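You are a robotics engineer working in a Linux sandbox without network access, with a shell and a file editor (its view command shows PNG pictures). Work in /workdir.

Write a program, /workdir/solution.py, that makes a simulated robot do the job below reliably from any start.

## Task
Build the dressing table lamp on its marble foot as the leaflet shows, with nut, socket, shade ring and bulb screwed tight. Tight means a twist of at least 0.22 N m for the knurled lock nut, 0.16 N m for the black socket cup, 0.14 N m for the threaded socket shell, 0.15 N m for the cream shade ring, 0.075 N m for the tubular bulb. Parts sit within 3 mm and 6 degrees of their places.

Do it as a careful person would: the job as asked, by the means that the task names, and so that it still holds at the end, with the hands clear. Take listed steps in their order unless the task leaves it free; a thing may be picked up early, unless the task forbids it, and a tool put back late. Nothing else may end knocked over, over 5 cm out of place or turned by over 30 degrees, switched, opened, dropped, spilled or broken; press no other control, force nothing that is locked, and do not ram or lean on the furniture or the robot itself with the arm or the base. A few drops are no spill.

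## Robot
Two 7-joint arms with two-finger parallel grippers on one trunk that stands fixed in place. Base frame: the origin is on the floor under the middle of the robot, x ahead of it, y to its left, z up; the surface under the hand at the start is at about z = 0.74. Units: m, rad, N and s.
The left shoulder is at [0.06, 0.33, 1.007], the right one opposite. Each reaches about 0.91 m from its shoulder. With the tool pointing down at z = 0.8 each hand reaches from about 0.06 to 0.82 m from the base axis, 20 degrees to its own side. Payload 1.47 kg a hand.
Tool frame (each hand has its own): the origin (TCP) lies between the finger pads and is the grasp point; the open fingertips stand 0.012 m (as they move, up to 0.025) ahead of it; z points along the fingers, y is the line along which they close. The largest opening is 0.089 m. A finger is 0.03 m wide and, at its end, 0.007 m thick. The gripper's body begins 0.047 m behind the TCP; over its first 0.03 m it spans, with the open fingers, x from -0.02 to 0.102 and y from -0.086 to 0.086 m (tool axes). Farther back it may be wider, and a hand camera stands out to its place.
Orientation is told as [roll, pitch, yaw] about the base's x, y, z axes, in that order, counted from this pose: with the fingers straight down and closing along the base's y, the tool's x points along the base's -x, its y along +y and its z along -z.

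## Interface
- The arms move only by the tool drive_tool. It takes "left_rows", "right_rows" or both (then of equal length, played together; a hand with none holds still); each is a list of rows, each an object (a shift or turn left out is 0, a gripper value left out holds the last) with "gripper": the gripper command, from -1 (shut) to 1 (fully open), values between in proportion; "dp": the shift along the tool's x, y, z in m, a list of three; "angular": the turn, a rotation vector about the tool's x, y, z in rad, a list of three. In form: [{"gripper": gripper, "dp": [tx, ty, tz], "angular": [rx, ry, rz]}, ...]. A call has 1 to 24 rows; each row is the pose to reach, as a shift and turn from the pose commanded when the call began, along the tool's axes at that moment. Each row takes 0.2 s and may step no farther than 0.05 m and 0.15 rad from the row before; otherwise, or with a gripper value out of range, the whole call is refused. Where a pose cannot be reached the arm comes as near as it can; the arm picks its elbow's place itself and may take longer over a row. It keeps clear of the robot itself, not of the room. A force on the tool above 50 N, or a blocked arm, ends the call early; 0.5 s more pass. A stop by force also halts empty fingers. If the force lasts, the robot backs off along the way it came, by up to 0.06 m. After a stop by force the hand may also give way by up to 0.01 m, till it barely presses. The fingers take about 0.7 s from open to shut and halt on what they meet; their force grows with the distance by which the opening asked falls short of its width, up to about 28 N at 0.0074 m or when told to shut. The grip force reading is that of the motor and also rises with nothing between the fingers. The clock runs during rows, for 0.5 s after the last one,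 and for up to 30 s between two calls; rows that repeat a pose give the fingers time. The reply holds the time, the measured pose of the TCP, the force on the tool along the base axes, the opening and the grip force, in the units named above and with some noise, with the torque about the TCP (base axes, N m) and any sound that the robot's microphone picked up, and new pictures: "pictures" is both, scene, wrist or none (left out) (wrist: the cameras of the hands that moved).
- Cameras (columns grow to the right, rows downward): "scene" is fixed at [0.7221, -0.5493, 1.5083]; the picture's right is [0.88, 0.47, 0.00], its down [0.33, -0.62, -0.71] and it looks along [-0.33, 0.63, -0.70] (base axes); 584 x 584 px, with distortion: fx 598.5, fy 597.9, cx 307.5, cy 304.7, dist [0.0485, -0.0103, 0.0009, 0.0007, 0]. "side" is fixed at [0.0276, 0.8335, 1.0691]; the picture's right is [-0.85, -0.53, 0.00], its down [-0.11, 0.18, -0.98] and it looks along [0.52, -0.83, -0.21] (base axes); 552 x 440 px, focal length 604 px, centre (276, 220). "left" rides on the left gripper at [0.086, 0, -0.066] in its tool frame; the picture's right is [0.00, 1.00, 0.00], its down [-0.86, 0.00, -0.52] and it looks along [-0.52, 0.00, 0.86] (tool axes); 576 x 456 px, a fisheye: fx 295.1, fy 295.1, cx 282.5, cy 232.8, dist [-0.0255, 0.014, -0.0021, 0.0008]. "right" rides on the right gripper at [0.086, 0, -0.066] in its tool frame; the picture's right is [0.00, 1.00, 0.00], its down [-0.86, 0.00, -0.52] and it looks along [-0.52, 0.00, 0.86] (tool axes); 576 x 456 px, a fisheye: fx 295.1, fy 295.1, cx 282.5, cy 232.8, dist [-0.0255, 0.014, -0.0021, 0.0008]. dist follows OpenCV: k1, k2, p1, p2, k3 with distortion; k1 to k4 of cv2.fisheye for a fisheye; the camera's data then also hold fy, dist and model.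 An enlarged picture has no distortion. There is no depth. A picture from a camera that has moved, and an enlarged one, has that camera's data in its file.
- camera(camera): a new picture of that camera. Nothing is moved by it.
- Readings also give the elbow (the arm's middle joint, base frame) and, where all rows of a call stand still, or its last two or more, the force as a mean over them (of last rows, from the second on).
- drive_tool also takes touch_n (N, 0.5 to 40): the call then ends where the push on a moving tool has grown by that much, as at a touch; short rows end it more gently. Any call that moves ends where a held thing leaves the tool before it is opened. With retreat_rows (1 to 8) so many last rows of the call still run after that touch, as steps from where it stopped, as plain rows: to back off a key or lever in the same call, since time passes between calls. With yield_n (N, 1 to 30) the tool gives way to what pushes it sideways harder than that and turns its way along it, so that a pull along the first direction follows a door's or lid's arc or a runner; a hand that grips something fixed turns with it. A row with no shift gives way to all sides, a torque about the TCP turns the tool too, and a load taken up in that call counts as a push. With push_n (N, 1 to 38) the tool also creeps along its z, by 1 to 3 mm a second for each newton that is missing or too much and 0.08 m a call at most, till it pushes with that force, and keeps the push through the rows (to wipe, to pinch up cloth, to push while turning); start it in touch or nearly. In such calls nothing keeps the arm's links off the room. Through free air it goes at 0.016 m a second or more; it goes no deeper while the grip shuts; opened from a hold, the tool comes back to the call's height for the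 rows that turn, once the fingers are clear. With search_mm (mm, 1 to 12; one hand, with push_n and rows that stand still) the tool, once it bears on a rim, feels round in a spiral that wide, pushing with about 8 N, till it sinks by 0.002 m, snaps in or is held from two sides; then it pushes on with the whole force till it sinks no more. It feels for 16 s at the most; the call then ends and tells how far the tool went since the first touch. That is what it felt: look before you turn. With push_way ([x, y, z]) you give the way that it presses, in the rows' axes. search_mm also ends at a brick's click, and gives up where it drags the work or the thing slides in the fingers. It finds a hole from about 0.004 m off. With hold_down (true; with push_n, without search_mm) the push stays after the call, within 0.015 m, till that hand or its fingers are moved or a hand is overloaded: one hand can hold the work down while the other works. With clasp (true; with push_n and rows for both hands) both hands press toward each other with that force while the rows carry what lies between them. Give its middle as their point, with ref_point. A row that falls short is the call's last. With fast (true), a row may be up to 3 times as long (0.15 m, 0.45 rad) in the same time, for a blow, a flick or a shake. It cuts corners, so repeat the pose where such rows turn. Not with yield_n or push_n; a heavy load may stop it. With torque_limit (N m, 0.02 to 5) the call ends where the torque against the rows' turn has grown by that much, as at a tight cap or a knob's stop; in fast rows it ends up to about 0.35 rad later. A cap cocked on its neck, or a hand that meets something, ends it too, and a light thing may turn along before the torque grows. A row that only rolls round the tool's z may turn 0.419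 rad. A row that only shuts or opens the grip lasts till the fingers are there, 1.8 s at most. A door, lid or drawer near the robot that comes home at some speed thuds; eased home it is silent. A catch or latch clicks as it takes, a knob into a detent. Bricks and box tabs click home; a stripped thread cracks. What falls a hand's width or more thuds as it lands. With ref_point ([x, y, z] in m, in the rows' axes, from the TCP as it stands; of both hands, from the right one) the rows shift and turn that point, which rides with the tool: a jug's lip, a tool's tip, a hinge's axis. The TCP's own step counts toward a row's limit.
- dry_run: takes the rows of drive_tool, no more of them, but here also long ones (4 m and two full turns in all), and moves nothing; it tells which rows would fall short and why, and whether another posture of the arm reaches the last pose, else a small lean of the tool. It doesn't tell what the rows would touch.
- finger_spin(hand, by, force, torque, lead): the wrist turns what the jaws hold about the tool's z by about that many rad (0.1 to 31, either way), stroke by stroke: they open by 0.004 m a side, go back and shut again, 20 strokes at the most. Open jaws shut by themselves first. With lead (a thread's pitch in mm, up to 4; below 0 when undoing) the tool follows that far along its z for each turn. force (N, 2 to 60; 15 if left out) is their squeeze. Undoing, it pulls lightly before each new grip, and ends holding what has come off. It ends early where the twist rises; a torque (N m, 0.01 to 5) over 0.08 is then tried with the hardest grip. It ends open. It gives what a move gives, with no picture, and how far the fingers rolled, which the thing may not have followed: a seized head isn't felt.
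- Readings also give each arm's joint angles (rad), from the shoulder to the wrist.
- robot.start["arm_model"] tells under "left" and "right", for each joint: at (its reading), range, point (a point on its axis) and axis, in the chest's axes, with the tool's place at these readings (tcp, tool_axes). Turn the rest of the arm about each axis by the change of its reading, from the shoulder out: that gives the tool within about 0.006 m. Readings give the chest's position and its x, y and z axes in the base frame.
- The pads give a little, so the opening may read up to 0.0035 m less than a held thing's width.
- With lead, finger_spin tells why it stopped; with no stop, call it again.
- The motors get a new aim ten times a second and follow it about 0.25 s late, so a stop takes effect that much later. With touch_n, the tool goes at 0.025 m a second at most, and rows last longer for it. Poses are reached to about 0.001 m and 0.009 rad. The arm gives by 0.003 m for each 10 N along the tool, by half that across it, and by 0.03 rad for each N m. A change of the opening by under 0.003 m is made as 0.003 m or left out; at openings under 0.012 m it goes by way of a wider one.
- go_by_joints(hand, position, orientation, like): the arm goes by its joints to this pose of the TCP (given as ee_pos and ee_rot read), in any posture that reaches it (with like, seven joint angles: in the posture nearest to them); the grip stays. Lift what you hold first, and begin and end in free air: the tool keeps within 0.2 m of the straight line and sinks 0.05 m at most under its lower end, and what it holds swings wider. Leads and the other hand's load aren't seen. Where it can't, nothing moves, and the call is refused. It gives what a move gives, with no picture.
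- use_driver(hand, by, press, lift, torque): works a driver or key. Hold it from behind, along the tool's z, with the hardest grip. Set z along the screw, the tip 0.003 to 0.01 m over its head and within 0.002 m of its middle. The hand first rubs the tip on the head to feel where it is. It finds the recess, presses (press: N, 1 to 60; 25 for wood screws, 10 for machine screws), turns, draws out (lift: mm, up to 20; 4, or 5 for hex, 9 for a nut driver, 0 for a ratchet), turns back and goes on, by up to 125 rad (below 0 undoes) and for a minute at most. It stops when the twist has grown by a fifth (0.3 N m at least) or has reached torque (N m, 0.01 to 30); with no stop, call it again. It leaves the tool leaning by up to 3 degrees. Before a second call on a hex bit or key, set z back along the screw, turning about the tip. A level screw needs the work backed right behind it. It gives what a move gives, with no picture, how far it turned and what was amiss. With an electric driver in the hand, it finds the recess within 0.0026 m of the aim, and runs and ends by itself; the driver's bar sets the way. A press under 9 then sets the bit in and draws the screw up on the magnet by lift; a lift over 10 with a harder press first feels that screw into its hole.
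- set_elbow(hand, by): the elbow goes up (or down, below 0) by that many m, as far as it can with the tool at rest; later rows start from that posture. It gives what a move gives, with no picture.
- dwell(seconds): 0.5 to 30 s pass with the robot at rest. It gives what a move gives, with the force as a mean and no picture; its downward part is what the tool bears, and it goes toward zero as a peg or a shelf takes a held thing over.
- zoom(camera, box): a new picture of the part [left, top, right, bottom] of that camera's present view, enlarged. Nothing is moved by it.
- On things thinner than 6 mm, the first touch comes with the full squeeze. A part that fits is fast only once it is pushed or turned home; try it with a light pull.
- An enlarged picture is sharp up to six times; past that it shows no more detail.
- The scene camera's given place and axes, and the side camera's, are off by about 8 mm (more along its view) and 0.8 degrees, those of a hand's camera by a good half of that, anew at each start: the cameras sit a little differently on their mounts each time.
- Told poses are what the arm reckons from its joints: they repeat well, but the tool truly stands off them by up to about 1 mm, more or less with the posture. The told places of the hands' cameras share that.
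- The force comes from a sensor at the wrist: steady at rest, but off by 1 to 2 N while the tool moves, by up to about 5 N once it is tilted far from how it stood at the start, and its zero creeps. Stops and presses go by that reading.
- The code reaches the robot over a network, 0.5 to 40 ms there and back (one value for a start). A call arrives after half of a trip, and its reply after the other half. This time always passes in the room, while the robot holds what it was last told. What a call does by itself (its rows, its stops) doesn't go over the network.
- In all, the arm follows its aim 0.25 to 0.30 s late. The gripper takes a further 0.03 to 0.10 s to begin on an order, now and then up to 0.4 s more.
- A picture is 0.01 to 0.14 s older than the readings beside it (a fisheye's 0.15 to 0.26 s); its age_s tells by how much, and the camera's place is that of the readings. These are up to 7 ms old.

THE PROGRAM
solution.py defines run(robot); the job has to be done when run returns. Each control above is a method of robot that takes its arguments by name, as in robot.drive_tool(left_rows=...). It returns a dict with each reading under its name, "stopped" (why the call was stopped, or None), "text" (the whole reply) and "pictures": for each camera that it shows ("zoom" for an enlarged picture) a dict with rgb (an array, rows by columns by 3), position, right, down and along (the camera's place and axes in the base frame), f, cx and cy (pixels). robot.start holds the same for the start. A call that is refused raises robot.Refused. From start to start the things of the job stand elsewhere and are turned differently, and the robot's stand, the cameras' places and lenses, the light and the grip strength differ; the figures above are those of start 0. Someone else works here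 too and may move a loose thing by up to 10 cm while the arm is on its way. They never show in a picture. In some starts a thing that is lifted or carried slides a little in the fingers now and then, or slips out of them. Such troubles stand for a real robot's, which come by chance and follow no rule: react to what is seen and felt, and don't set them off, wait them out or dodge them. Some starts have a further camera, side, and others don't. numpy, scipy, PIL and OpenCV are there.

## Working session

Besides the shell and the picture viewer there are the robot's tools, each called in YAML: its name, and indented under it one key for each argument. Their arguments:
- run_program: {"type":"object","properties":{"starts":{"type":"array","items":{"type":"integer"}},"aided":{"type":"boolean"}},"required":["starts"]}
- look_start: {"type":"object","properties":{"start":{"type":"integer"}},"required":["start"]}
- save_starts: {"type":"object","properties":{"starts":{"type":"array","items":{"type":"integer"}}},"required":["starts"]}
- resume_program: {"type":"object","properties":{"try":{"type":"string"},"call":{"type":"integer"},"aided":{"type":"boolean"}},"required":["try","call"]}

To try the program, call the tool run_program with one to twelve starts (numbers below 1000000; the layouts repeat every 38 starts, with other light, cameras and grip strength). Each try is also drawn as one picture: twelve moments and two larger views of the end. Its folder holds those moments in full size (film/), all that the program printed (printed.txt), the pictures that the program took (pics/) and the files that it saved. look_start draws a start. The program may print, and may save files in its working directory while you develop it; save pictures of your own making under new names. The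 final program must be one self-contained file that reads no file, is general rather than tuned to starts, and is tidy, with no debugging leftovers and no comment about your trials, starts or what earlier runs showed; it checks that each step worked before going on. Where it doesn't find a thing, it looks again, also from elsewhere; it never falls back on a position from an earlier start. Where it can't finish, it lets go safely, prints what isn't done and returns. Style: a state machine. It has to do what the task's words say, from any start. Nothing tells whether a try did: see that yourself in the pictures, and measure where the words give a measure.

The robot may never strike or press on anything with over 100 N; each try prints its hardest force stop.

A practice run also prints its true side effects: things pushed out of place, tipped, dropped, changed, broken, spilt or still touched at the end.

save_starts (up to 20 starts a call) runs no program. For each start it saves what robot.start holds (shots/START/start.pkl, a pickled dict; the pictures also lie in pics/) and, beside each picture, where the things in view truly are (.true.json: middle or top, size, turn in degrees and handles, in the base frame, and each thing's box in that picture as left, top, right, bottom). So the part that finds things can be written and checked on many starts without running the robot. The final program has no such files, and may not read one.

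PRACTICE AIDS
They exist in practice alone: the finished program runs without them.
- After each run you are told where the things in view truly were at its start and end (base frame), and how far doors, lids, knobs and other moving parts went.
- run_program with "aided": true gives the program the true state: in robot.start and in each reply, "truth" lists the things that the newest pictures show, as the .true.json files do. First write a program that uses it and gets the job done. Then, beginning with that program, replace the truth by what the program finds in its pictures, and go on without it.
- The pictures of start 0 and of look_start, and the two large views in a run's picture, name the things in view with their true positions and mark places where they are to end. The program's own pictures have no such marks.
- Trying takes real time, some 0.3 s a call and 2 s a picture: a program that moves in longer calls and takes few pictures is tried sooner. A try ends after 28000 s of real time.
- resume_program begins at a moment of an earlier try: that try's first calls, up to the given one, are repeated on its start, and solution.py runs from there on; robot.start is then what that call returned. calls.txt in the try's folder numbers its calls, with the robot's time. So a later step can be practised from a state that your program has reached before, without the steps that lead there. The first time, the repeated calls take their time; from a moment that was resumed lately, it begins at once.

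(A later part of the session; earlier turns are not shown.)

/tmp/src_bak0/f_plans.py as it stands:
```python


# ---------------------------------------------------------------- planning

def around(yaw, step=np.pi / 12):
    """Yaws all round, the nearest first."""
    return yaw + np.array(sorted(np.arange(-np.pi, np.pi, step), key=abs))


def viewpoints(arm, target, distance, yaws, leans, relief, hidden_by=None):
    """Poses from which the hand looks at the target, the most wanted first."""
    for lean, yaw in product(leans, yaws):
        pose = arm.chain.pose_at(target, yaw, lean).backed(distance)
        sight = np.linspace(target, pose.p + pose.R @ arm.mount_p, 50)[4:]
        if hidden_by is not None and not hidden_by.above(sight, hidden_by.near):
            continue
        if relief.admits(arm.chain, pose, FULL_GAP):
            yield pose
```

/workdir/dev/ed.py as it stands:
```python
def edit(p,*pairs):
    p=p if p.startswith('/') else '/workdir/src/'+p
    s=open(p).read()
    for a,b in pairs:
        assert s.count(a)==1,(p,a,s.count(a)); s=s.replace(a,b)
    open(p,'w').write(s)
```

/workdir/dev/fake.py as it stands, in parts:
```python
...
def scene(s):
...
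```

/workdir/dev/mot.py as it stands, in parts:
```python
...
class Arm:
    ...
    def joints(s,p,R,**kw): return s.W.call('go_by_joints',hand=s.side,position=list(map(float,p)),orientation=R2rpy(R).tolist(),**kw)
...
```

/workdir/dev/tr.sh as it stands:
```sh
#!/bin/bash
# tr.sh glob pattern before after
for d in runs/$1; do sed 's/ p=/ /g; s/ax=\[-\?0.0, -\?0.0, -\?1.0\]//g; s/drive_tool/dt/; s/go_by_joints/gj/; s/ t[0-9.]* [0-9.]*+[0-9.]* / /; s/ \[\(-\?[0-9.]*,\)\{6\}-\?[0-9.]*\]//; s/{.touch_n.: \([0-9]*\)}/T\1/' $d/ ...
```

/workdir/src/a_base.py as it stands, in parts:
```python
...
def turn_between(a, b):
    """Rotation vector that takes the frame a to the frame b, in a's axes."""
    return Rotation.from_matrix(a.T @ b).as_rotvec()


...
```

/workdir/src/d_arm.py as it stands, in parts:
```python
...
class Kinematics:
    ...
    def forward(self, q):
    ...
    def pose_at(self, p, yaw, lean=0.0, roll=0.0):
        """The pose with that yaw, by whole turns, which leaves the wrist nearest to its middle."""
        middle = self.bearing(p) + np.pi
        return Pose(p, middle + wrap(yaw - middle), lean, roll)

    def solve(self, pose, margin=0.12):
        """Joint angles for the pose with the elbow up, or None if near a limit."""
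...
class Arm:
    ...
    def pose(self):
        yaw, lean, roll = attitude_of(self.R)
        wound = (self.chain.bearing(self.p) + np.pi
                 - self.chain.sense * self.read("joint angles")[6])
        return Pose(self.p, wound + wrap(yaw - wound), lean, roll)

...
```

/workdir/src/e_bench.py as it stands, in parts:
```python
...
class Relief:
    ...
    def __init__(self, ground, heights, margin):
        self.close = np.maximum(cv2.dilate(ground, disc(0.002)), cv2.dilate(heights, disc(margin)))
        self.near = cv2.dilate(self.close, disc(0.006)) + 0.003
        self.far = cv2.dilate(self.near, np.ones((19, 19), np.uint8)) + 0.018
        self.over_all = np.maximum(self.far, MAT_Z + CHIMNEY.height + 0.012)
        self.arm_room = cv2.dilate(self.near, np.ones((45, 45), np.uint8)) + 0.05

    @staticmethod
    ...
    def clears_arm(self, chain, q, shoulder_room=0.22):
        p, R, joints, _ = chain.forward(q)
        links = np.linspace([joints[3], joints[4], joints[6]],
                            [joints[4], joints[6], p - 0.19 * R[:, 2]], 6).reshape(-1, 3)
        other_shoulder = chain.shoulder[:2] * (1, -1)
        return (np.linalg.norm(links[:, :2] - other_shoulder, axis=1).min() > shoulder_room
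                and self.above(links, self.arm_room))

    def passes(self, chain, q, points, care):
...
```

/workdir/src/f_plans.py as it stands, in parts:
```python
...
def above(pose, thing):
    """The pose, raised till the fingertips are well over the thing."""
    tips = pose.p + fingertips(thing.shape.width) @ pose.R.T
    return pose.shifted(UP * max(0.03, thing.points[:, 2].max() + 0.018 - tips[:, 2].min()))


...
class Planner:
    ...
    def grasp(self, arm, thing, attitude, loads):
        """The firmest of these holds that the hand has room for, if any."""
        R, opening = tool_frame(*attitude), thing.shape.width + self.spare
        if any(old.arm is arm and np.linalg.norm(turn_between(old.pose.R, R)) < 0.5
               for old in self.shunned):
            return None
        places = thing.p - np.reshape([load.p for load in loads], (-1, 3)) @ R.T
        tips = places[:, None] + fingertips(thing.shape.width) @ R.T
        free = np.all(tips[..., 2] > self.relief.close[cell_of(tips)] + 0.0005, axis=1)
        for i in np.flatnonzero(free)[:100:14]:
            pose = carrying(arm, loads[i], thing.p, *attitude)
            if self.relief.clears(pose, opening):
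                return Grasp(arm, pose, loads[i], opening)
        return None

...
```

```bash
cd /workdir/dev; cat replay.py; echo ----; cat t36.py; echo ----; cat t35.py; echo ---; cat S.py | head -40; echo ---; cat sv.py; echo; cat t45.py; echo ---; cat t41.py; cat t14.py; cat devlog.py; df -h /workdir | tail -1
```

```text
from S import *
BY={s.name:s for s in list(SH.values())+STANDS+[ROD_END]}
def T(t): return t and Thing(BY[t[0]],t[1],t[2],t[3])
def ld(f):
    d=pickle.load(open(f,'rb')); v=d['view']; v['rgb']=cv2.imread(f.rsplit('/',1)[0]+'/v%03d.png'%v['n'])[...,::-1].copy()
    view=V(v,d['err']); view.cast=v['cast']; d['V']=view; return d
class FA:
    def __init__(s,d):
        s.d=d; p,R,g=d['view']['hand']; s.pose=Pose(p,*attitude_of(R)); s.load=T(d.get('load')) if d['kind']!='load' else T(d['thing']); s.p,s.R,s.gap=p,R,g
    def zoom(s,*a): return s.d['V']
def bench_of(d):
    B=Bench([]); m=np.zeros(CELLS.shape[:2],np.uint8); cv2.fillConvexPoly(m,np.round(cv2.boxPoints(d['mat'])*8).astype(np.int32),1,shift=3); B.mat=m>0
    o=[T(t) for t in d['others']]; i=[k for k,t in enumerate(o) if t.shape is FOOT][0]; B.things,B.lamp=o[:i],o[i:]; return B
def err(t,truth):
    X=[x for x in (truth or []) if t is not None and x['name'].split()[-1]==t.shape.name.split()[-1]]
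    if not X: return None,''
    x=min(X,key=lambda x:np.linalg.norm(t.p-x['centre'])); e=(t.p-x['centre'])*1000
    return e,'%s m=%.2f err %s tilt %.0f/%s'%(t.shape.name.split()[-1],t.match,np.round(e,1).tolist(),np.degrees(t.tilt),x['tilt'])
----
from sv import *
dr='../runs/'+sys.argv[1]; f,d,Z=list(surveys(dr))[int(sys.argv[2])]; P=PlanView(d['V']); B=Bench([]); B.lamp=[T(t) for t in d['lamp']]; B.things=[T(t) for t in d['things']]; B.take_in(P)
o=show_plan(P).copy(); tb=B.accounted_for(P)[30:420,40:680]; o[tb,2]=255
ims=[]
for p in eval(sys.argv[3]):
    p=np.array(p); c=cell_of(p); cv2.circle(o,(int(c[1])-40,int(c[0])-30),14,(0,255,0),1)
    z=max(Z,key=lambda v:centre_dir(v)@unit(p-v.p)); z.cast=P.cast
    t=recognise(z,p,[SH[sys.argv[4]]],ANY_WAY,B.ground)[0]; print(t.p,t.match,np.degrees(t.tilt),'raw',EdgeTrace(t,z,0.0015).match(),'col',off_colour(t,z),'unst',unsteadiness(t,B.ground))
    ims.append(draw(z,[t],size=390,crop=0.06))
tile([o]+ims,3)
----
"""errors (tool frame) of onto/load/check for dish, chimney, crown"""
from replay import *
import re,collections
S=collections.defaultdict(list)
def tru(d,name,p):
    X=[x for x in d['truth'] if x['name'].split()[-1]==name.split()[-1]]
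    return np.array(min(X,key=lambda x:np.linalg.norm(p-x['centre']))['centre']) if X else None
for dr in sum((sorted(glob.glob('../runs/'+g)) for g in sys.argv[1:]),[]):
    fs=sorted(glob.glob(dr+'/v*_l*.pkl'),key=lambda f:int(re.findall(r'v(\d+)_',f)[0])); D=[pickle.load(open(f,'rb')) for f in fs]
    for i in range(len(D)-2):
        a,b,c=D[i:i+3]
        if a['kind']=='load' and b['kind']=='lamp' and c['kind']=='lamp' and a['got'] and c['got'][0]==a['got'][0] and not c['load']:
            n=a['got'][0].split()[-1]
            if n not in('dish','chimney','crown','ring','bulb','shell'): continue
            p,R,g=a['view']['hand']; pose=Pose(p,*attitude_of(R)); H=tool_frame(pose.yaw)
            L=T(a['got']).carried(pose).p; O=b['got'][1]; C=c['got'][1]; foot=b['others'][0][1]
            tl,to,tc=tru(a,a['got'][0],L),tru(b,b['got'][0],O),tru(c,c['got'][0],C)
            fixed=np.mean([o[1] for o in b['others'] if o[0].split()[-1] in('foot','nut','cup','shell','ring','bulb')],axis=0)
            if tl is None or to is None or tc is None: continue
            ax=tru(b,'ring',O) if n in('chimney','crown') else to
            if ax is None: ax=tru(c,'bulb',O)
            if ax is None: continue
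            f=lambda v:((v@H)[:2]*1000)
            S[n].append(np.r_[f(L-tl),f(O-to),f((O-to)-(L-tl)),f(fixed-ax-(L-tl)),f(C-tc),f(C-O),f(tc-ax)])
print('        load err     onto err     onto-load    fixed-load   check err   check-onto   final-axis')
for n,v in S.items(): v=np.array(v); print(n,len(v)); print('  mean',np.round(v.mean(0),2)); print('  sd  ',np.round(v.std(0),2))
---
"""loads src pieces into one namespace for offline tests"""
import glob,pickle,time,sys
for _f in sorted(glob.glob('/workdir/src/*.py')): exec(compile(open(_f).read(),_f,'exec'))
np.set_printoptions(precision=4,suppress=True,linewidth=160)
from cam import load
from stats import truth
SH={'plinth':PLINTH,'ball':BALL,'spacer':SPACER,'drum':DRUM,'bead':BEAD,'nut':NUT,'cup':CUP,'core':CORE,'shell':SHELL,'dish':DISH,'ring':RING,'bulb':BULB,'chimney':CHIMNEY,'crown':CROWN,'foot':FOOT}
def from_truth(t,az=0):
    R=turn(UP*np.radians(t['yaw']))
    if t['tilt']: R=turn(heading(az)*np.radians(t['tilt']))@R
    return Thing(SH[t['name'].split()[-1]],np.array(t['centre'],float),R)
def draw(view,things,size=None,crop=None,gain=1.0,label=None):
    im=np.clip(255*(view.rgb/255.)**(1/gain),0,255).astype(np.uint8); o=np.zeros(2); k=1.0
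    if crop is not None:
        c=view.project(things[0].p if not isinstance(crop,tuple) else crop[0]); r=crop if not isinstance(crop,tuple) else crop[1]
        h=r*view.f[0]/np.linalg.norm((things[0].p if not isinstance(crop,tuple) else crop[0])-view.p)*1.1; k=size/(2*h); o=c-h
        im=cv2.warpAffine(im,np.array([[k,0,-o[0]*k],[0,k,-o[1]*k]]),(size,size))
    elif size: k=size/im.shape[1]; im=cv2.resize(im,None,fx=k,fy=k,interpolation=cv2.INTER_AREA)
    for t in things:
        X,_,out=t.edges(view,0.002)
        for u,b in zip((view.project(X)-o)*k,out):
            if np.abs(u).max()<5000: cv2.circle(im,tuple(np.round(u*16).astype(int).tolist()),12,(255,0,0) if b else (0,255,0),-1,cv2.LINE_AA,4)
    if label: cv2.putText(im,label,(2,13),cv2.FONT_HERSHEY_SIMPLEX,0.45,(255,0,255),1,cv2.LINE_AA)
    return im
def tile(ims,n,out='/workdir/dev/m1.png'):
    ims=list(ims); h=max(i.shape[0] for i in ims); w=max(i.shape[1] for i in ims)
    ims=[np.pad(i,((0,h-i.shape[0]),(0,w-i.shape[1]),(0,0))) for i in ims]
    while len(ims)%n: ims.append(ims[0]*0)
    cv2.imwrite(out,np.vstack([np.hstack(ims[i:i+n]) for i in range(0,len(ims),n)])[...,::-1])
def V(p,e=np.zeros(6)):
    if 'hand' in p: return View(p,e,Hand(*p['hand']))
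    v=View(p,e); mR=np.array([[0,1,0],[-0.8545,0,-0.5195],[-0.5195,0,0.8545]]).T; R=v.told_R@mR.T
    v.blockers=[Hand(v.told_p-R@[0.086,0,-0.066],R,0.089)]; return v
def show_plan(P):
    o=cv2.remap(P.view.rgb,P.pixels,None,cv2.INTER_LINEAR); o[P.odd]=o[P.odd]//2+np.uint8((127,0,0)); o[~P.table]//=3; o[~P.seen,1]=90
    o[P.mat&~grown(P.mat,-0.002)]=(255,255,0); return o[30:420,40:680]
---
"""replay the surveys of traced runs offline: python3 sv.py '017*' [first-n]"""
from replay import *
import re,os
def pictures(dr):
    vs=sorted(glob.glob(dr+'/v[0-9]*.png'),key=lambda f:int(re.findall(r'v(\d+)\.png',f)[0])); ps=sorted([p for p in glob.glob(dr+'/pics/*.png') if '/000_' not in p],key=lambda f:int(f.split('/')[-1].split('_')[0]))
    return {int(re.findall(r'v(\d+)\.png',v)[0]):p for v,p in zip(vs,ps)}
def surveys(dr):
    P=pictures(dr)
    for f in sorted(glob.glob(dr+'/v*_plan.pkl')):
        d=ld(f); n=d['view']['n']+1; Z=[]
        while n in P and 'zoom' in P[n]:
            v=View(load(P[n]),d['err'],d['V'].blockers[0],d['V'].cast); Z.append(v); n+=1
        yield f,d,Z
def centre_dir(v): return unit(v.R@np.r_[(np.array(v.rgb.shape[1::-1])/2-v.c)/v.f,1])
if __name__=='__main__':
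    ims=[]; bad=0; tot=0
    for dr in sorted(glob.glob('../runs/'+sys.argv[1])):
        B=Bench([]); where={}; EXP=[s.shape for s in LEAFLET]+STANDS; TR={}; t0=time.time()
        for f,d,Z in surveys(dr):
            if len(d['lamp'])>1 or d['view']['n']>125: break
            B.lamp=[T(t) for t in d['lamp']]; P=PlanView(d['V']); B.take_in(P)
            for z in Z: z.cast=P.cast
            if not Z: continue
            def zoom(pt,r): return max(Z,key=lambda v:centre_dir(v)@unit(pt-v.p))
            n=len(B.things); B.identify(P,zoom,EXP)
            for th in B.things:
                if th not in where: where[th]=zoom(th.p,0)
            for x in d['truth'] or []: TR[x['name'],tuple(x['centre'])]=x
        print(dr[8:],'missing',[m.name for m in B.missing(EXP)],round(time.time()-t0))
        for th in B.things:
            e,s=err(th,list(TR.values())); tot+=1
            if e is None and 'stand' in th.shape.name:
                if not any(np.linalg.norm(th.p-x['centre'])<0.02 for x in TR.values()): continue
                s='stand on a part'
            elif e is not None:
                a,b=map(float,s.split()[-1].split('/'))
                if np.linalg.norm(e)<5 and (abs(a-b)<10 or th.shape.symmetric and abs(180-a-b)<10): continue
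            bad+=1; print('    ',s or th.shape.name,np.round(th.p,3)); ims.append(draw(where[th],[th],size=300,crop=0.06,label=dr[8:]+th.shape.name))
    print(bad,tot)
    if ims: tile(ims,5)

from replay import *
ims=[]
for dr in sorted(glob.glob('../runs/'+sys.argv[1])):
    out=[]
    for f in sorted(glob.glob(dr+'/v*_plan.pkl')):
        d=ld(f); foot=T(d['lamp'][0])
        try: P=PlanView(d['V'])
        except Exception as e: out.append('X'); continue
        true=np.all(np.abs(CELLS-foot.p[:2])<[0.149,0.307],axis=2)
        over=(P.mat&~grown(true,0.008)).sum()
        if over>0:
            out.append('%s:%d'%(f[-12:-9],over))
            if over>30 and len(ims)<12:
                im=cv2.remap(d['V'].rgb,P.pixels,None,cv2.INTER_LINEAR)*P.seen[...,None]; e=P.mat&~grown(P.mat,-0.004); im[e]=(255,0,0); ims.append(cv2.resize(im[::-1,::-1].astype(np.uint8),None,fx=.58,fy=.58))
    print(dr[8:],out,flush=True)
if ims: tile(ims,3,'/workdir/dev/m%s.png'%sys.argv[2])
---
# offline walk through all travels of the job; reports route trouble
from fake import *
import S as _S
def put(A,pose):
    q=A.chain.solve(pose)
    A.readings[A.side+'_ee_pos']=pose.p; A.readings[A.side+'_ee_rot']=Rotation.from_matrix(pose.R@TOOL_DOWN).as_euler('xyz')
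    if q is not None: A.readings[A.side+'_joint angles']=q
    A.commanded=pose
Arm.move=lambda A,goal,step=0,**k: put(A,goal)
Arm.swing=lambda A,pose: put(A,pose)
Arm.set_gap=lambda A,g: A.readings.__setitem__(A.side+'_finger_gap',g)
_route=Router.route; notes=[]; what=''
def route(R,goal):
    t0=time.time(); r=_route(R,goal); dt=time.time()-t0
    if r is not None and (R.care<2 or len(r)>2) or dt>3: notes.append('%s c%d n%s %.0fs'%(what,R.care,r and len(r),dt))
    return r
Router.route=route
def go(J,arm,pose,gap,w):
    global what; what=w
    try: J.go(arm,pose,gap)
    except Trouble as e:
        notes.append('%s FAIL'%w); J.arm=arm; put(arm,pose)
def walk(s,jit=None):
    arms,B=scene(s); J=Job.__new__(Job); J.arms=arms; J.bench=B; J.arm=arms[0]
    for st in LEAFLET:
        c=[t for t in B.things if t.shape is st.shape]; nm=st.shape.name.split()[-1]
        if not c: B.lamp.append(Thing(st.shape,B.on_lamp(st.home))); continue
        th=c[0]
        if jit: B.things.remove(th); th=jit(B,th); B.things.append(th)
        for k in range(4):
            g=plan_grasp(B,arms,st,th,[])
            if g is None: notes.append(nm+' NOPLAN t%d %s'%(np.degrees(th.tilt),np.round(th.p,2))); B.things.remove(th); break
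            A=g.arm; go(J,A,above(g.pose,th),g.opening,nm+'.app'); A.set_gap(g.load.shape.width); A.load=g.load; B.things.remove(th)
            if g.set_down:
                pl=g.load.carried(g.set_down); go(J,A,above(g.set_down,pl),None,nm+'.down'); th=let_go(pl); B.things.append(th); A.load=None; A.set_gap(g.opening); continue
            P=Planner(B,arms,st,leeway=TIGHT); w=A.pose.yaw
            seats=list(P.seat_poses(A,A.load,around(w)))
            if not seats: notes.append(nm+' NOSEAT'); A.load=None; break
            seat,_=min(seats,key=lambda seat:abs(seat[0].yaw-w)+10*seat[1])
            go(J,A,seat.shifted(UP*P.rise),None,nm+'.lamp'); A.load=None; A.set_gap(g.opening); break
        B.lamp.append(Thing(st.shape,B.on_lamp(st.home)))
        put(J.arm,J.arm.pose.at_height(max(J.arm.p[2],B.lamp_top+.045)))
    go(J,J.arm,J.arm.home,None,'park')
if __name__=='__main__':
    for s in map(int,sys.argv[1:]):
        notes.clear(); t0=time.time(); walk(s); print(s,'%.0fs'%(time.time()-t0),'; '.join(notes),flush=True)
from fake import *
for s in map(int,sys.argv[1:]):
    arms,B=scene(s); out=[]; t0=time.time()
    for st in LEAFLET:
        c=[t for t in B.things if t.shape is st.shape]
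        if not c: out.append(st.shape.name.split()[-1]+'?'); continue
        th=c[0]; txt=st.shape.name.split()[-1]
        for k in range(4):
            t1=time.time()
            g=plan_grasp(B,arms,st,th,[])
            if g is None: txt+=' FAIL tilt%d %s'%(np.degrees(th.tilt),th.p); break
            dt=time.time()-t1
            if st.shape is CROWN and not g.set_down: break
            if g.set_down or round(g.pose.lean,2) not in(0,.55,.64) or g.opening<st.shape.width+.0159 or dt>2: txt+=' [%s t%d l%.2f r%.2f f%.1f o%d%s %.1fs]'%(g.arm.side[0],np.degrees(th.tilt),g.pose.lean,g.pose.roll,1000*firmness(g.load),1000*(g.opening-st.shape.width),'>%.2f'%g.set_down.lean if g.set_down else '',dt)
            if not g.set_down: break
            B.things.remove(th); th=let_go(g.load.carried(g.set_down)); B.things.append(th)
        B.things.remove(th); B.lamp.append(Thing(st.shape,np.r_[B.lamp[0].p[:2],MAT_Z+st.seat+st.shape.height/2]))
        if ' ' in txt: out.append(txt)
    print(s,'%.0fs'%(time.time()-t0),'; '.join(out),flush=True)
"""Dev-only wrapper: logs every call to log.txt."""
import time, numpy as np
class Logged:
    def __init__(s,robot): s._r=robot; s.start=robot.start; s.Refused=robot.Refused; s.n=0; s.t=time.time(); s.truth=robot.start.get('truth')
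    def __getattr__(s,name):
        def f(**kw):
            t=time.time(); cpu=t-s.t; s.n+=1
            try: r=getattr(s._r,name)(**kw)
            except s.Refused as e:
                log(s.n,name,'REFUSED',e); s.n-=1; raise
            s.t=time.time()
            if r.get('truth'): s.truth=r['truth']
            h=kw.get('hand') or kw.get('camera') or ('left' if 'left_rows' in kw else 'right')
            ex=[l for l in r['text'].split('\n') if not l.startswith(('left_','right_','chest','time_s','stopped','stops so','left joints','right joints','taken')) and 'times; it' not in l]
            k={a:b for a,b in kw.items() if not a.endswith('rows') and a not in('hand','position','orientation','like','camera','box')}
            st=(r['stopped'] or '').replace('the force on the tool changed by as much as was asked','TOUCH').split('; the commanded')[0]
            with open('log.txt','a') as f:
                print(s.n,'t%s'%r.get('time_s',''),'%.1f+%.1f'%(cpu,s.t-t),name,h[0],k or '',*([str(r.get(h+'_'+q)).replace(' ','') for q in('ee_pos','ee_rot','contact_force','finger_gap','joint angles')] if name not in('zoom','camera') else []),st,ex or '',file=f)
            return r
        return f
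def log(*a):
    with open('log.txt','a') as f: print('#',*[np.round(x,4) if isinstance(x,(np.ndarray,float)) else x for x in a],file=f)
def conv(x):
    if hasattr(x,'told_R'): return dict(rgb=x.rgb,position=x.told_p,right=x.told_R[:,0],down=x.told_R[:,1],along=x.told_R[:,2],f=x.f[0],fy=x.f[1],cx=x.c[0],cy=x.c[1],**({'model':'fisheye','dist':x.fisheye} if x.fisheye is not None else {}))
    if isinstance(x,(list,tuple)): return [conv(y) for y in x]
    if isinstance(x,dict): return {k:conv(y) for k,y in x.items()}
    return x
/dev/vda        252G  9.4G   72G  12% /
```

```bash
cd /workdir/dev; export OMP_NUM_THREADS=1; cat fake.py; python3 - <<'E'
from fake import *
arms,B=scene(36)
ch=arms[0].chain
q=ch.solve(ch.pose_at(np.array([0.6,-0.2,0.8]),0))
p,R,J,A=ch.forward(q); print(q,p); print(J); print(A)
E
cd ..; dev/tr.sh '023_start36' 'TROUBLE' 0 0 200 | head -30; dev/tr.sh '023_start5' 'fell short' 12 3 250
```

```text
from S import *
class FakeRobot:
    class Refused(Exception): pass
    def __init__(s,st): s.start=pickle.load(open('/workdir/shots/%d/start.pkl'%st,'rb'))
def world(s):
    r=FakeRobot(s); rd=dict(r.start); arms=[Arm(r,sd,rd) for sd in('left','right')]
    for A in arms:
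        h=A.home; rd[A.side+'_ee_pos']=h.p; rd[A.side+'_ee_rot']=[0,0,h.yaw]; rd[A.side+'_joint angles']=A.chain.solve(h)
    T=truth(s); B=Bench([A.chain.shoulder for A in arms]); leaf=([t for t in T if 'leaflet' in t['name']]+[None])[0]
    ft=[t for t in T if t['name'].endswith('foot')]
    return r,arms,T,B,leaf,ft
def scene(s):
    r,arms,T,B,leaf,ft=world(s)
    if not ft:
        c=np.array([t['centre'] for t in T if 'lamp' not in t['name'] and abs(t['foot_top_z'][0]-.749)<1e-4])
        f=np.array([0.443,0.065]) if s==0 else (c.min(0)+c.max(0))[:2]/2
    else: f=np.array(ft[0]['centre'][:2])
    B.mat=np.all(np.abs(CELLS-f)<[0.149,0.309],axis=2); B.table[:]=True
    if leaf is None: leaf=dict(centre=[max(f[0]+.325,max(t['centre'][0] for t in T)+.13),f[1]+.08],yaw=-90)
    d=(CELLS-leaf['centre'][:2])@turn(UP*np.radians(leaf['yaw']))[:2,:2]
    B.bulky=np.all(np.abs(d)<[0.21,0.097],axis=2)
    B.lamp=[Thing(FOOT,np.r_[f,MAT_Z+FOOT.height/2])]
    for t in T:
        if 'lamp' in t['name']: continue
        p=np.array(t['centre']); o=p[:2]-f; k=np.argmax(np.abs(o)-[.15,.31]); out=np.zeros(3); out[k]=np.sign(o[k])
        if t['tilt'] in(90,96): out=heading(np.radians(t['yaw']))
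        ax=np.cos(np.radians(t['tilt']))*UP+np.sin(np.radians(t['tilt']))*out
        th=Thing(SH[t['name'].split()[-1]],p,frame_about(ax))
        if th.is_flat: th=th.aligned(UP*np.sign(ax[2]))
        B.things.append(th.moved(UP*np.max(B.ground[cell_of(th.points)]-th.points[:,2])))
    return arms,B
36: # !!!!! TROUBLE the brass plinth has slipped out of the fingers
36: --
36: # !!!!! TROUBLE stopped in row 5 (left hand): the held thing left the tool; the commanded pose is now the measured one
36: --
36: # !!!!! TROUBLE the brass plinth has slipped out of the fingers
36: --
36: # !!!!! TROUBLE the teal ball has slipped out of the fingers
36: --
36: # !!!!! TROUBLE the walnut drum has slid in the fingers
36: --
36: # !!!!! TROUBLE the lock nut has slipped out of the fingers
36: --
36: # !!!!! TROUBLE the lock nut has slipped out of the fingers
36: --
36: # !!!!! TROUBLE the lock nut has slipped out of the fingers
36: --
36: # !!!!! TROUBLE the lock nut is hard to come by
36: --
36: # !!!!! TROUBLE the porcelain core has slipped out of the fingers
36: --
36: # !!!!! TROUBLE the lamp is not where it was
36: --
36: # !!!!! TROUBLE the bulb has not caught its thread
36: --
36: # !!!!! TROUBLE the hand met something on its way down to the brass crown
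36: --
36: # !!!!! TROUBLE the hand met something on its way down to the brass crown
36: --
36: # !!!!! TROUBLE the hand met something on its way down to the brass crown
36: --
5: # ===== SURVEY brass plinth troubles 0
5: 84 gj r  [0.4536,-0.2033,1.1192] [-0.002,0.002,-0.002] [0.0,0.7,0.3] 0.0888  
5: 85 dt r  [0.4536,-0.2034,1.1191] [-0.002,0.0,-0.002] [0.2,0.7,0.3] 0.0888  
5: 86 camera r   
5: # found bulb [557.5, -275.3, 774.0]  m=0.69 ERR [0.5, 0.7, -0.0] tilt 0/0 yaw 12.0
5: # missing []
5: # ===== CHOOSE brass plinth troubles 0
5: # ===== APPROACH brass plinth troubles 0
5: # grasp right [0.2352 0.2498 0.7725] [ 5.8239 -0.2026  0.2117] firm 5.3 open 58 down [0.4257 0.2949 0.7804] [ 4.183 -0.25   0.   ]
5: 88 gj r  [0.234,0.2501,1.1141] [0.213,0.203,-0.457] [0.3,1.2,-0.4] 0.0888  
5: 89 dt r  [0.2353,0.2495,1.1144] [0.215,0.203,-0.457] [0.8,0.8,0.4] 0.058  
5: 90 dt r  [0.2355,0.25,0.9698] [0.215,0.203,-0.456] [0.7,0.9,-0.1] 0.058  ['right hand out of reach, approached as far as the arm can: row 4 (row 4: the arm would meet the other arm; short by 0.005 m and 0.0 rad)']
5: # !!!!! TROUBLE the right arm fell short
5: # ===== RECOVER brass plinth troubles 1
5: 91 dt r  [0.2355,0.2498,0.9694] [0.215,0.203,-0.456] [0.5,0.6,0.0] 0.058  
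5: # ===== CHOOSE brass plinth troubles 1Traceback (most recent call last):
  File "<stdin>", line 5, in <module>
  File "/workdir/src/d_arm.py", line 63, in forward
    for point, axis, angle in zip(self.points, self.axes, q - self.at):
                                                          ~~^~~~~~~~~
TypeError: unsupported operand type(s) for -: 'NoneType' and 'float'
```

```bash
cd /workdir/dev; export OMP_NUM_THREADS=1; python3 - <<'E'
from fake import *
arms,B=scene(36)
ch=arms[1].chain
q=ch.solve(ch.pose_at(np.array([0.6,-0.2,0.8]),np.pi))
p,R,J,A=ch.forward(q); print(q,p); print(J); print(A)
E
cd ..; dev/tr.sh '023_start36' 'on its way down' 9 2 220 | head -60; dev/tr.sh '023_start5' 'fell short' 0 22 200
```

```text
[ 0.2361  0.4973  0.      1.8771 -0.      0.7672  0.2361] [ 0.6 -0.2  0.8]
[[ 0.06   -0.3299  1.007 ]
 [ 0.06   -0.3299  1.007 ]
 [ 0.1959 -0.2972  1.2645]
 [ 0.2407 -0.2864  1.2395]
 [ 0.5261 -0.2178  1.0468]
 [ 0.5261 -0.2178  1.0468]
 [ 0.6    -0.2     0.9498]]
[[ 0.      0.      1.    ]
 [-0.2339  0.9723  0.    ]
 [ 0.4637  0.1115  0.8789]
 [-0.2339  0.9723 -0.    ]
 [ 0.6749  0.1624 -0.7198]
 [-0.2339  0.9723 -0.    ]
 [ 0.      0.     -1.    ]]
36: # grasp right [ 0.5518 -0.008   0.7889] [ 3.7592 -0.      0.    ] firm 6.0 open 30
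36: 864 dt r  [0.4938,-0.136,1.0769] [0.005,0.003,-2.524] [-0.4,-0.8,0.8] 0.0637  
36: 865 gj r  [0.5519,-0.0078,1.0704] [-0.002,0.002,-2.527] [0.1,-1.1,0.4] 0.0637  
36: 866 dt r  [0.5519,-0.0078,1.0705] [-0.002,0.002,-2.527] [-0.1,-0.8,0.0] 0.0297  
36: 867 dt r  [0.5513,-0.008,0.8204] [-0.002,0.002,-2.526] [-0.2,-1.2,0.4] 0.0297  
36: # examine crown [551.8, -8.0, 763.0]  m=0.79 -> crown [551.9, -10.2, 762.9]  m=0.85 ERR [0.9, -1.2, -0.1] tilt 0/0 yaw -6.0
36: # ===== PICK brass crown troubles 0
36: 869 dt r  [0.5519,-0.01,0.8205] [-0.002,0.002,-2.526] [0.0,-0.7,-0.1] 0.0297  
36: 870 dt r T6 [0.5551,-0.0085,0.7947] [0.0,0.012,-2.526] [0.2,-1.1,0.1] 0.0297  ['the right forearm leant on something, up to 13 N']
36: # !!!!! TROUBLE the hand met something on its way down to the brass crown
36: # ===== RECOVER brass crown troubles 1
36: 871 dt r  [0.5546,-0.0085,0.8217] [0.0,0.012,-2.526] [0.0,-1.4,0.2] 0.0297  ['the right forearm leant on something, up to 14 N']
36: --
36: # ===== APPROACH brass crown troubles 1
36: # grasp right [ 0.5519 -0.0102  0.7889] [ 3.2336 -0.      0.    ] firm 6.0 open 30
36: 872 dt r  [0.554,-0.0088,0.8716] [0.0,0.012,-2.526] [-0.5,-0.9,0.4] 0.0297  
36: 873 gj r  [0.5515,-0.0099,0.8952] [0.002,0.005,-3.047] [0.1,-1.0,0.2] 0.0297  
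36: 874 dt r  [0.5521,-0.01,0.8203] [0.002,0.003,-3.045] [0.2,-0.6,0.5] 0.0297  
36: # examine crown [551.9, -10.2, 762.9]  m=0.85 -> crown [552.0, -10.6, 762.9]  m=0.83 ERR [1.0, -1.6, -0.1] tilt 0/0 yaw -6.0
36: # ===== PICK brass crown troubles 1
36: 876 dt r  [0.5521,-0.01,0.8204] [0.002,0.003,-3.045] [0.2,-0.6,0.6] 0.0297  
36: 877 dt r T6 [0.5548,-0.0089,0.795] [-0.003,0.014,-3.044] [-0.6,-0.7,0.6] 0.0297  ['the right forearm leant on something, up to 14 N']
36: # !!!!! TROUBLE the hand met something on its way down to the brass crown
36: # ===== RECOVER brass crown troubles 2
36: 878 dt r  [0.5547,-0.0091,0.8225] [-0.004,0.009,-3.046] [-0.5,-1.1,0.4] 0.0297  ['the right forearm leant on something, up to 14 N']
36: --
36: # ===== APPROACH brass crown troubles 2
36: # grasp right [ 0.552  -0.0106  0.7888] [ 2.7136 -0.      0.    ] firm 6.0 open 30
36: 879 dt r  [0.5545,-0.0092,0.8726] [-0.004,0.009,-3.046] [0.1,-1.0,0.1] 0.0297  
36: 880 gj r  [0.5519,-0.0107,0.8954] [0.0,0.0,2.709] [-0.1,-0.8,0.7] 0.0297  
36: 881 dt r  [0.5518,-0.0107,0.8201] [0.0,0.0,2.71] [-0.6,-0.8,0.5] 0.0297  
36: # examine crown [552.0, -10.6, 762.9]  m=0.83 -> crown [551.5, -10.5, 762.9]  m=0.84 ERR [0.5, -1.5, -0.1] tilt 0/0 yaw -6.0
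36: # ===== PICK brass crown troubles 2
36: 883 dt r  [0.5518,-0.0107,0.8202] [0.0,0.0,2.71] [-0.5,-0.8,0.3] 0.0297  
36: 884 dt r T6 [0.5545,-0.0085,0.7948] [-0.01,0.009,2.713] [-0.6,-1.3,0.4] 0.0297  ['the right forearm leant on something, up to 15 N']
36: # !!!!! TROUBLE the hand met something on its way down to the brass crown
36: # ===== RECOVER brass crown troubles 3
36: 885 dt r  [0.5545,-0.0082,0.8223] [-0.01,0.007,2.713] [0.2,-1.1,0.3] 0.0297  ['the right forearm leant on something, up to 15 N']
36: --
36: # ===== APPROACH brass crown troubles 3
36: # grasp right [ 0.5515 -0.0105  0.7889] [ 2.1894 -0.      0.    ] firm 6.0 open 30
36: 886 dt r  [0.5543,-0.0082,0.8724] [-0.01,0.009,2.713] [-0.5,-1.1,0.1] 0.0297  
36: 887 gj r  [0.5514,-0.0108,0.8957] [-0.004,-0.002,2.189] [-0.1,-1.2,0.2] 0.0297  
36: 888 dt r  [0.5512,-0.0108,0.8205] [-0.002,-0.002,2.192] [-0.2,-1.0,-0.1] 0.0297  
36: # examine crown [551.5, -10.5, 762.9]  m=0.84 -> crown [551.5, -10.7, 762.8]  m=0.78 ERR [0.5, -1.7, -0.2] tilt 0/0 yaw -6.0
36: # ===== PICK brass crown troubles 3
36: 890 dt r  [0.5513,-0.0108,0.8207] [-0.002,-0.002,2.192] [-0.2,-1.0,-0.2] 0.0297  
36: 891 dt r T6 [0.555,-0.0083,0.7952] [-0.016,0.0,2.192] [-0.4,-0.8,0.6] 0.0297  ['the right forearm leant on something, up to 16 N']
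36: # !!!!! TROUBLE the hand met something on its way down to the brass crown
36: # ===== RECOVER brass crown troubles 4
36: 892 dt r  [0.5547,-0.0082,0.8225] [-0.014,-0.004,2.192] [-0.1,-1.2,0.4] 0.0297  ['the right forearm leant on something, up to 16 N']
36: --
36: # ===== APPROACH brass crown troubles 4
36: # grasp right [ 0.5515 -0.0107  0.7888] [ 1.6684 -0.      0.    ] firm 6.0 open 30
36: 893 dt r  [0.5545,-0.0081,0.8727] [-0.016,-0.004,2.192] [-0.3,-1.1,0.5] 0.0297  
36: 894 gj r  [0.5514,-0.0112,0.8953] [0.0,0.004,1.67] [0.1,-1.3,0.2] 0.0297  
36: 895 dt r  [0.5514,-0.0108,0.8205] [-0.002,0.004,1.67] [-0.4,-0.9,0.0] 0.0297  
36: # examine crown [551.5, -10.7, 762.8]  m=0.78 -> crown [551.4, -10.5, 762.8]  m=0.79 ERR [0.4, -1.5, -0.2] tilt 0/0 yaw -6.0
36: # ===== PICK brass crown troubles 4
36: 897 dt r  [0.5515,-0.0108,0.8207] [-0.002,0.004,1.67] [-0.4,-1.0,0.0] 0.0297  
5: # !!!!! TROUBLE the right arm fell short
5: # ===== RECOVER brass plinth troubles 1
5: 91 dt r  [0.2355,0.2498,0.9694] [0.215,0.203,-0.456] [0.5,0.6,0.0] 0.058  
5: # ===== CHOOSE brass plinth troubles 1
5: # ===== APPROACH brass plinth troubles 1
5: # grasp right [0.2401 0.2534 0.7746] [ 6.4572 -0.416  -0.1167] firm 4.3 open 58 down [0.424  0.2904 0.782 ] [ 4.7066 -0.5     0.    ]
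5: 92 dt r  [0.2357,0.2494,1.1187] [0.215,0.203,-0.457] [0.8,0.5,0.1] 0.058  
5: 93 gj r  [0.2396,0.2535,0.9391] [-0.115,0.417,0.18] [-0.3,0.3,0.4] 0.058  
5: 94 dt r  [0.2402,0.2535,0.8138] [-0.115,0.417,0.176] [0.5,0.4,0.5] 0.058  
5: # examine plinth [240.6, 251.2, 754.2] ax=[-0.412, 0.007, 0.911] m=0.83 -> plinth [240.2, 249.2, 752.2] ax=[-0.384, -0.004, 0.923] m=0.72 ERR [0.2, 0.2, -1.8] tilt 23/24 yaw 4.0
5: # ===== PICK brass plinth troubles 1
5: 96 dt r  [0.2403,0.2517,0.811] [-0.096,0.445,0.187] [0.1,0.3,0.5] 0.058  
5: 97 dt r T6 [0.2398,0.251,0.7726] [-0.096,0.445,0.187] [0.4,0.3,0.1] 0.058  
5: 98 dt r  [0.2409,0.2513,0.7754] [-0.099,0.443,0.183] [1.0,-0.3,4.7] 0.0407  
5: 99 dt r  [0.24,0.2511,0.811] [-0.101,0.445,0.184] [0.3,0.8,-1.1] 0.0407  
5: # ===== SET_DOWN brass plinth troubles 1
5: 100 dt r  [0.24,0.2511,0.9112] [-0.101,0.445,0.184] [0.3,0.6,-1.2] 0.0407  
5: 101 gj r  [0.4238,0.2908,0.8904] [-0.002,0.501,-1.573] [0.2,1.1,-1.1] 0.0407  
5: 102 dt r  [0.4237,0.2903,0.8148] [0.0,0.503,-1.582] [0.2,0.6,-1.4] 0.0407  
5: # load plinth [-8.8, 0.0, 21.2] ax=[0.738, 0.0, -0.675] m=0.00 -> plinth [-8.1, 0.0, 20.7] ax=[0.738, 0.001, -0.675] m=0.82 ERR [-0.2, 0.2, -0.2] tilt 19/20 yaw -104.0
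5: 104 dt r  [0.4236,0.2904,0.815] [0.0,0.503,-1.582] [0.4,0.6,-1.4] 0.0407  
5: 105 dt r T4 [0.4243,0.2906,0.783] [-0.002,0.503,-1.582] [0.1,0.5,0.1] 0.0407 stopped in row 19 (right hand): TOUCH 
5: 106 dt r  [0.4243,0.2906,0.783] [-0.002,0.503,-1.582] [0.3,0.7,0.1] 0.058  
```

```bash
cd /workdir/dev; export OMP_NUM_THREADS=1; python3 - <<'E'
from ed import edit
edit('e_bench.py',
("""        p, R, joints, _ = chain.forward(q)
        links = np.linspace([joints[3], joints[4], joints[6]],
                            [joints[4], joints[6], p - 0.19 * R[:, 2]], 6).reshape(-1, 3)
        other_shoulder = chain.shoulder[:2] * (1, -1)
        return (np.linalg.norm(links[:, :2] - other_shoulder, axis=1).min() > shoulder_room
                and self.above(links, self.arm_room))
""","""        p, R, joints, axes = chain.forward(q)
        links = np.linspace([joints[3], joints[4], joints[6]],
                            [joints[4], joints[6], p - 0.19 * R[:, 2]], 6).reshape(-1, 3)
        housing = [joints[4] - back * axes[4] + aside * axes[5]
                   for back, aside in product((0, 0.06, 0.12), (-0.05, 0.05))]
        other_shoulder = chain.shoulder[:2] * (1, -1)
        return (np.linalg.norm(links[:, :2] - other_shoulder, axis=1).min() > shoulder_room
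                and self.above(np.vstack([links, housing]), self.arm_room))
"""),
("np.ones((45, 45), np.uint8)) + 0.05\n","np.ones((45, 45), np.uint8)) + 0.055\n"))
edit('f_plans.py',
("""        if any(old.arm is arm and np.linalg.norm(turn_between(old.pose.R, R)) < 0.5
               for old in self.shunned):
            return None
""","""        tried = [old.pose.R for old in self.shunned if old.arm is arm]
        if len(tried) > 1 or any(np.linalg.norm(turn_between(old, R)) < 0.5 for old in tried):
            return None
"""))
E
grep -n '^870 \|^869 \|# cal' ../runs/023_start36/log.txt | cut -c1-250
grep -h 'leant' ../runs/0[12]*_start*/log.txt | wc -l;  grep -l 'leant' ../runs/0[12]*_start*/log.txt
```

```text
31:# cal 6 foot p=[493.9, -136.6, 825.5] ax=[-0.0, 0.0, 1.0] m=0.68 [-0.0084 -0.0021 -0.0108 -0.0081  0.0019  0.0015] ERR [0.9, -1.6, 0.5] tilt 0/0 yaw -90.0
54:# cal 6 foot p=[494.1, -134.0, 825.5] ax=[-0.0, 0.0, 1.0] m=0.69 [-0.0035 -0.0033  0.0024  0.0005 -0.0023 -0.0047] ERR [1.1, 1.0, 0.5] tilt 0/0 yaw -90.0
1280:869 t1772.7 0.8+2.3 drive_tool r  [0.5519,-0.01,0.8205] [-0.002,0.002,-2.526] [0.0,-0.7,-0.1] 0.0297 [0.55,0.553,0.031,1.717,-0.019,0.869,-0.028]  
1281:870 t1774.8 0.0+4.7 drive_tool r {'touch_n': 6} [0.5551,-0.0085,0.7947] [0.0,0.012,-2.526] [0.2,-1.1,0.1] 0.0297 [0.548,0.602,0.031,1.726,-0.023,0.803,-0.026]  ['the right forearm leant on something, up to 13 N']
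20
../runs/023_start36/log.txt
```

```bash
cd /workdir; grep -h 'finger_spin' runs/02[0123]_start*/log.txt | sed 's/.*\] //; s/[0-9]\+\.[0-9]\+/N/g' | sort | uniq -c | sort -rn | cut -c1-300 | head; grep -h 'finger_spin' runs/02[0123]_start*/log.txt | grep -v 'torque asked' | sed 's/.*finger_spin//' | grep -o '\] [a-z].*' | cut -c1-200 | sed 's/[0-9]\+\.[0-9]\+/N/g' | sort | uniq -c; grep -B6 -A22 'too hard' runs/023_start32/log.txt | cut -c1-330 | head -60
```

```text
    113  ['fingers rolled: N', 'strokes: 7']
     70 the twist at the wrist rose to the torque asked for ['fingers rolled: N', 'strokes: 2']
     52  ['fingers rolled: N', 'strokes: 6']
     49 the twist at the wrist rose to the torque asked for ['fingers rolled: N', 'strokes: 8']
     44 the twist at the wrist rose to the torque asked for ['fingers rolled: N', 'strokes: 3']
     27 the twist at the wrist rose to the torque asked for ['fingers rolled: N', 'strokes: 7']
     19 the twist at the wrist rose to the torque asked for ['fingers rolled: N', 'strokes: 4']
     15 the twist at the wrist rose to the torque asked for ['fingers rolled: N', 'strokes: 6']
      1 the twist at the wrist rose to the torque asked for ['fingers rolled: N', 'strokes: 5']
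      1 the jaws are shut, and hold nothing ['fingers rolled: N', 'strokes: 0']
      1 ] it has come off its thread and is still held ['fingers rolled: -N', 'strokes: 2']
      1 ] it has come off its thread and is still held ['fingers rolled: -N', 'strokes: 3']
      1 ] it turns too hard, or the strokes slip, at about N N m ['fingers rolled: N', 'strokes: 3']
      1 ] the jaws are shut, and hold nothing ['fingers rolled: N', 'strokes: 0']
# ===== SCREW lock nut troubles 1
386 t588.2 0.0+1.2 drive_tool r  [0.3932,-0.0351,0.915] [-0.002,0.001,-1.848] [0.1,-0.4,0.2] 0.044 [0.644,-0.021,0.08,2.222,0.005,0.941,-0.572]  
387 t649.9 0.0+172.7 finger_spin r {'by': 31, 'lead': 1.0, 'torque': 0.27} [0.3931,-0.0357,0.9111] [-0.004,-0.009,1.297] [0.2,-0.5,0.1] 0.0417 [0.391,-0.024,0.332,2.239,0.012,0.916,2.559]  ['fingers rolled: 18.85', 'strokes: 7']
388 t651.0 0.0+2.0 drive_tool r  [0.3928,-0.0357,0.9125] [0.002,-0.003,1.297] [0.2,-0.4,0.2] 0.0417 [0.391,-0.021,0.33,2.229,0.014,0.93,2.559]  
389 t710.2 0.0+152.9 finger_spin r {'by': 21.99070449666731, 'lead': 1.0, 'torque': 0.27} [0.393,-0.0356,0.9097] [0.002,0.0,1.297] [0.2,-0.5,0.5] 0.0417 [0.353,-0.014,0.37,2.229,0.009,0.927,2.562]  ['fingers rolled: 15.708', 'strokes: 6']
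390 t711.3 0.0+1.8 drive_tool r  [0.3936,-0.0365,0.9107] [0.002,0.0,1.297] [0.1,-0.3,0.2] 0.0417 [0.351,-0.017,0.368,2.229,0.01,0.929,2.559]  
391 t736.1 0.0+69.2 finger_spin r {'by': 9.42477796076938, 'lead': 1.0, 'torque': 0.27} [0.393,-0.0354,0.9104] [0.005,0.002,1.989] [0.1,-0.2,0.2] 0.042 [0.358,-0.012,0.367,2.224,0.005,0.934,1.873] it turns too hard, or the strokes slip, at about 0.25 N m ['fingers rolled: 2.443', 'strokes: 3']
# !!!!! TROUBLE it turns too hard, or the strokes slip, at about 0.25 N m
# ===== RECOVER lock nut troubles 2
392 t737.7 0.0+2.6 drive_tool r  [0.3928,-0.0351,0.9463] [0.005,0.002,1.989] [0.1,-0.1,0.1] 0.042 [0.356,-0.059,0.363,2.164,0.024,1.038,1.859]  
# ===== INSPECT lock nut troubles 2
393 t739.2 0.1+1.8 go_by_joints r  [0.3927,-0.0331,0.9613] [0.0,0.002,2.599] [-0.2,-0.3,0.0] 0.042 [0.675,-0.07,0.052,2.136,0.002,1.075,1.271]  
394 t740.3 0.0+1.0 drive_tool r  [0.3929,-0.0334,0.9621] [0.0,0.002,2.599] [0.4,-0.5,0.1] 0.0888 [0.674,-0.072,0.054,2.136,0.002,1.077,1.269]  
395 t741.5 0.0+1.0 drive_tool r  [0.3929,-0.0333,0.9621] [0.0,0.002,2.599] [0.5,-0.4,0.1] 0.0888 [0.674,-0.072,0.054,2.136,0.002,1.077,1.269]  
396 t 0.0+1.4 zoom r   
# lamp nut p=[392.9, -33.4, 894.0] ax=[0.0, 0.0, 1.0] m=0.00 -> nut p=[397.0, -38.7, 894.0] ax=[-0.0, 0.0, 1.0] m=0.74 ERR [4.0, -3.7, 6.0] tilt 0/0 yaw -129.0
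# ===== SCREW lock nut troubles 2
397 t743.1 0.1+1.7 drive_tool r  [0.3966,-0.0391,0.9102] [0.002,0.002,2.599] [0.2,-0.3,0.5] 0.0888 [0.661,-0.014,0.052,2.229,-0.002,0.927,1.257]  
398 t757.2 0.0+35.2 finger_spin r {'by': 9.42477796076938, 'lead': 1.0, 'torque': 0.27} [0.3973,-0.0364,0.91] [0.005,-0.004,2.977] [0.2,-0.5,0.3] 0.0417 [0.637,-0.002,0.079,2.215,-0.002,0.935,0.881] the twist at the wrist rose to the torque asked for ['fingers rolled: 0.541', 'strokes: 2']
# ===== CHECK lock nut troubles 2
399 t758.8 0.0+2.0 drive_tool r  [0.3974,-0.0364,0.9469] [0.005,-0.002,2.977] [0.1,-0.3,0.1] 0.0417 [0.634,-0.047,0.082,2.154,0.003,1.04,0.88]  
400 t 0.0+1.2 zoom r   
# lamp nut p=[397.0, -38.7, 888.0] ax=[-0.0, 0.0, 1.0] m=0.74 -> nut p=[393.5, -36.5, 888.0] ax=[-0.0, 0.0, 1.0] m=0.79 ERR [0.5, -1.5, -0.0] tilt 0/0 yaw -142.0
# !!!!! TROUBLE the lock nut is not to be seen in its place
# ===== RECOVER lock nut troubles 3
401 t760.1 0.1+1.9 drive_tool r  [0.3973,-0.0365,0.9468] [0.005,-0.002,2.977] [0.1,-0.3,0.1] 0.0417 [0.634,-0.047,0.082,2.154,0.003,1.04,0.88]  
# ===== INSPECT lock nut troubles 3
402 t761.9 0.1+1.8 go_by_joints r  [0.3928,-0.0339,0.9616] [-0.002,-0.002,-2.379] [0.0,-0.2,0.1] 0.0417 [0.649,-0.07,0.075,2.136,0.009,1.079,-0.042]  
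403 t763.0 0.0+1.0 drive_tool r  [0.3927,-0.0339,0.9616] [-0.002,-0.002,-2.379] [0.2,-0.2,0.1] 0.0888 [0.649,-0.07,0.075,2.136,0.007,1.079,-0.042]  
404 t764.2 0.0+1.0 drive_tool r  [0.3927,-0.0339,0.9616] [-0.002,-0.002,-2.379] [0.1,-0.3,0.2] 0.0888 [0.649,-0.07,0.075,2.136,0.007,1.079,-0.042]  
```

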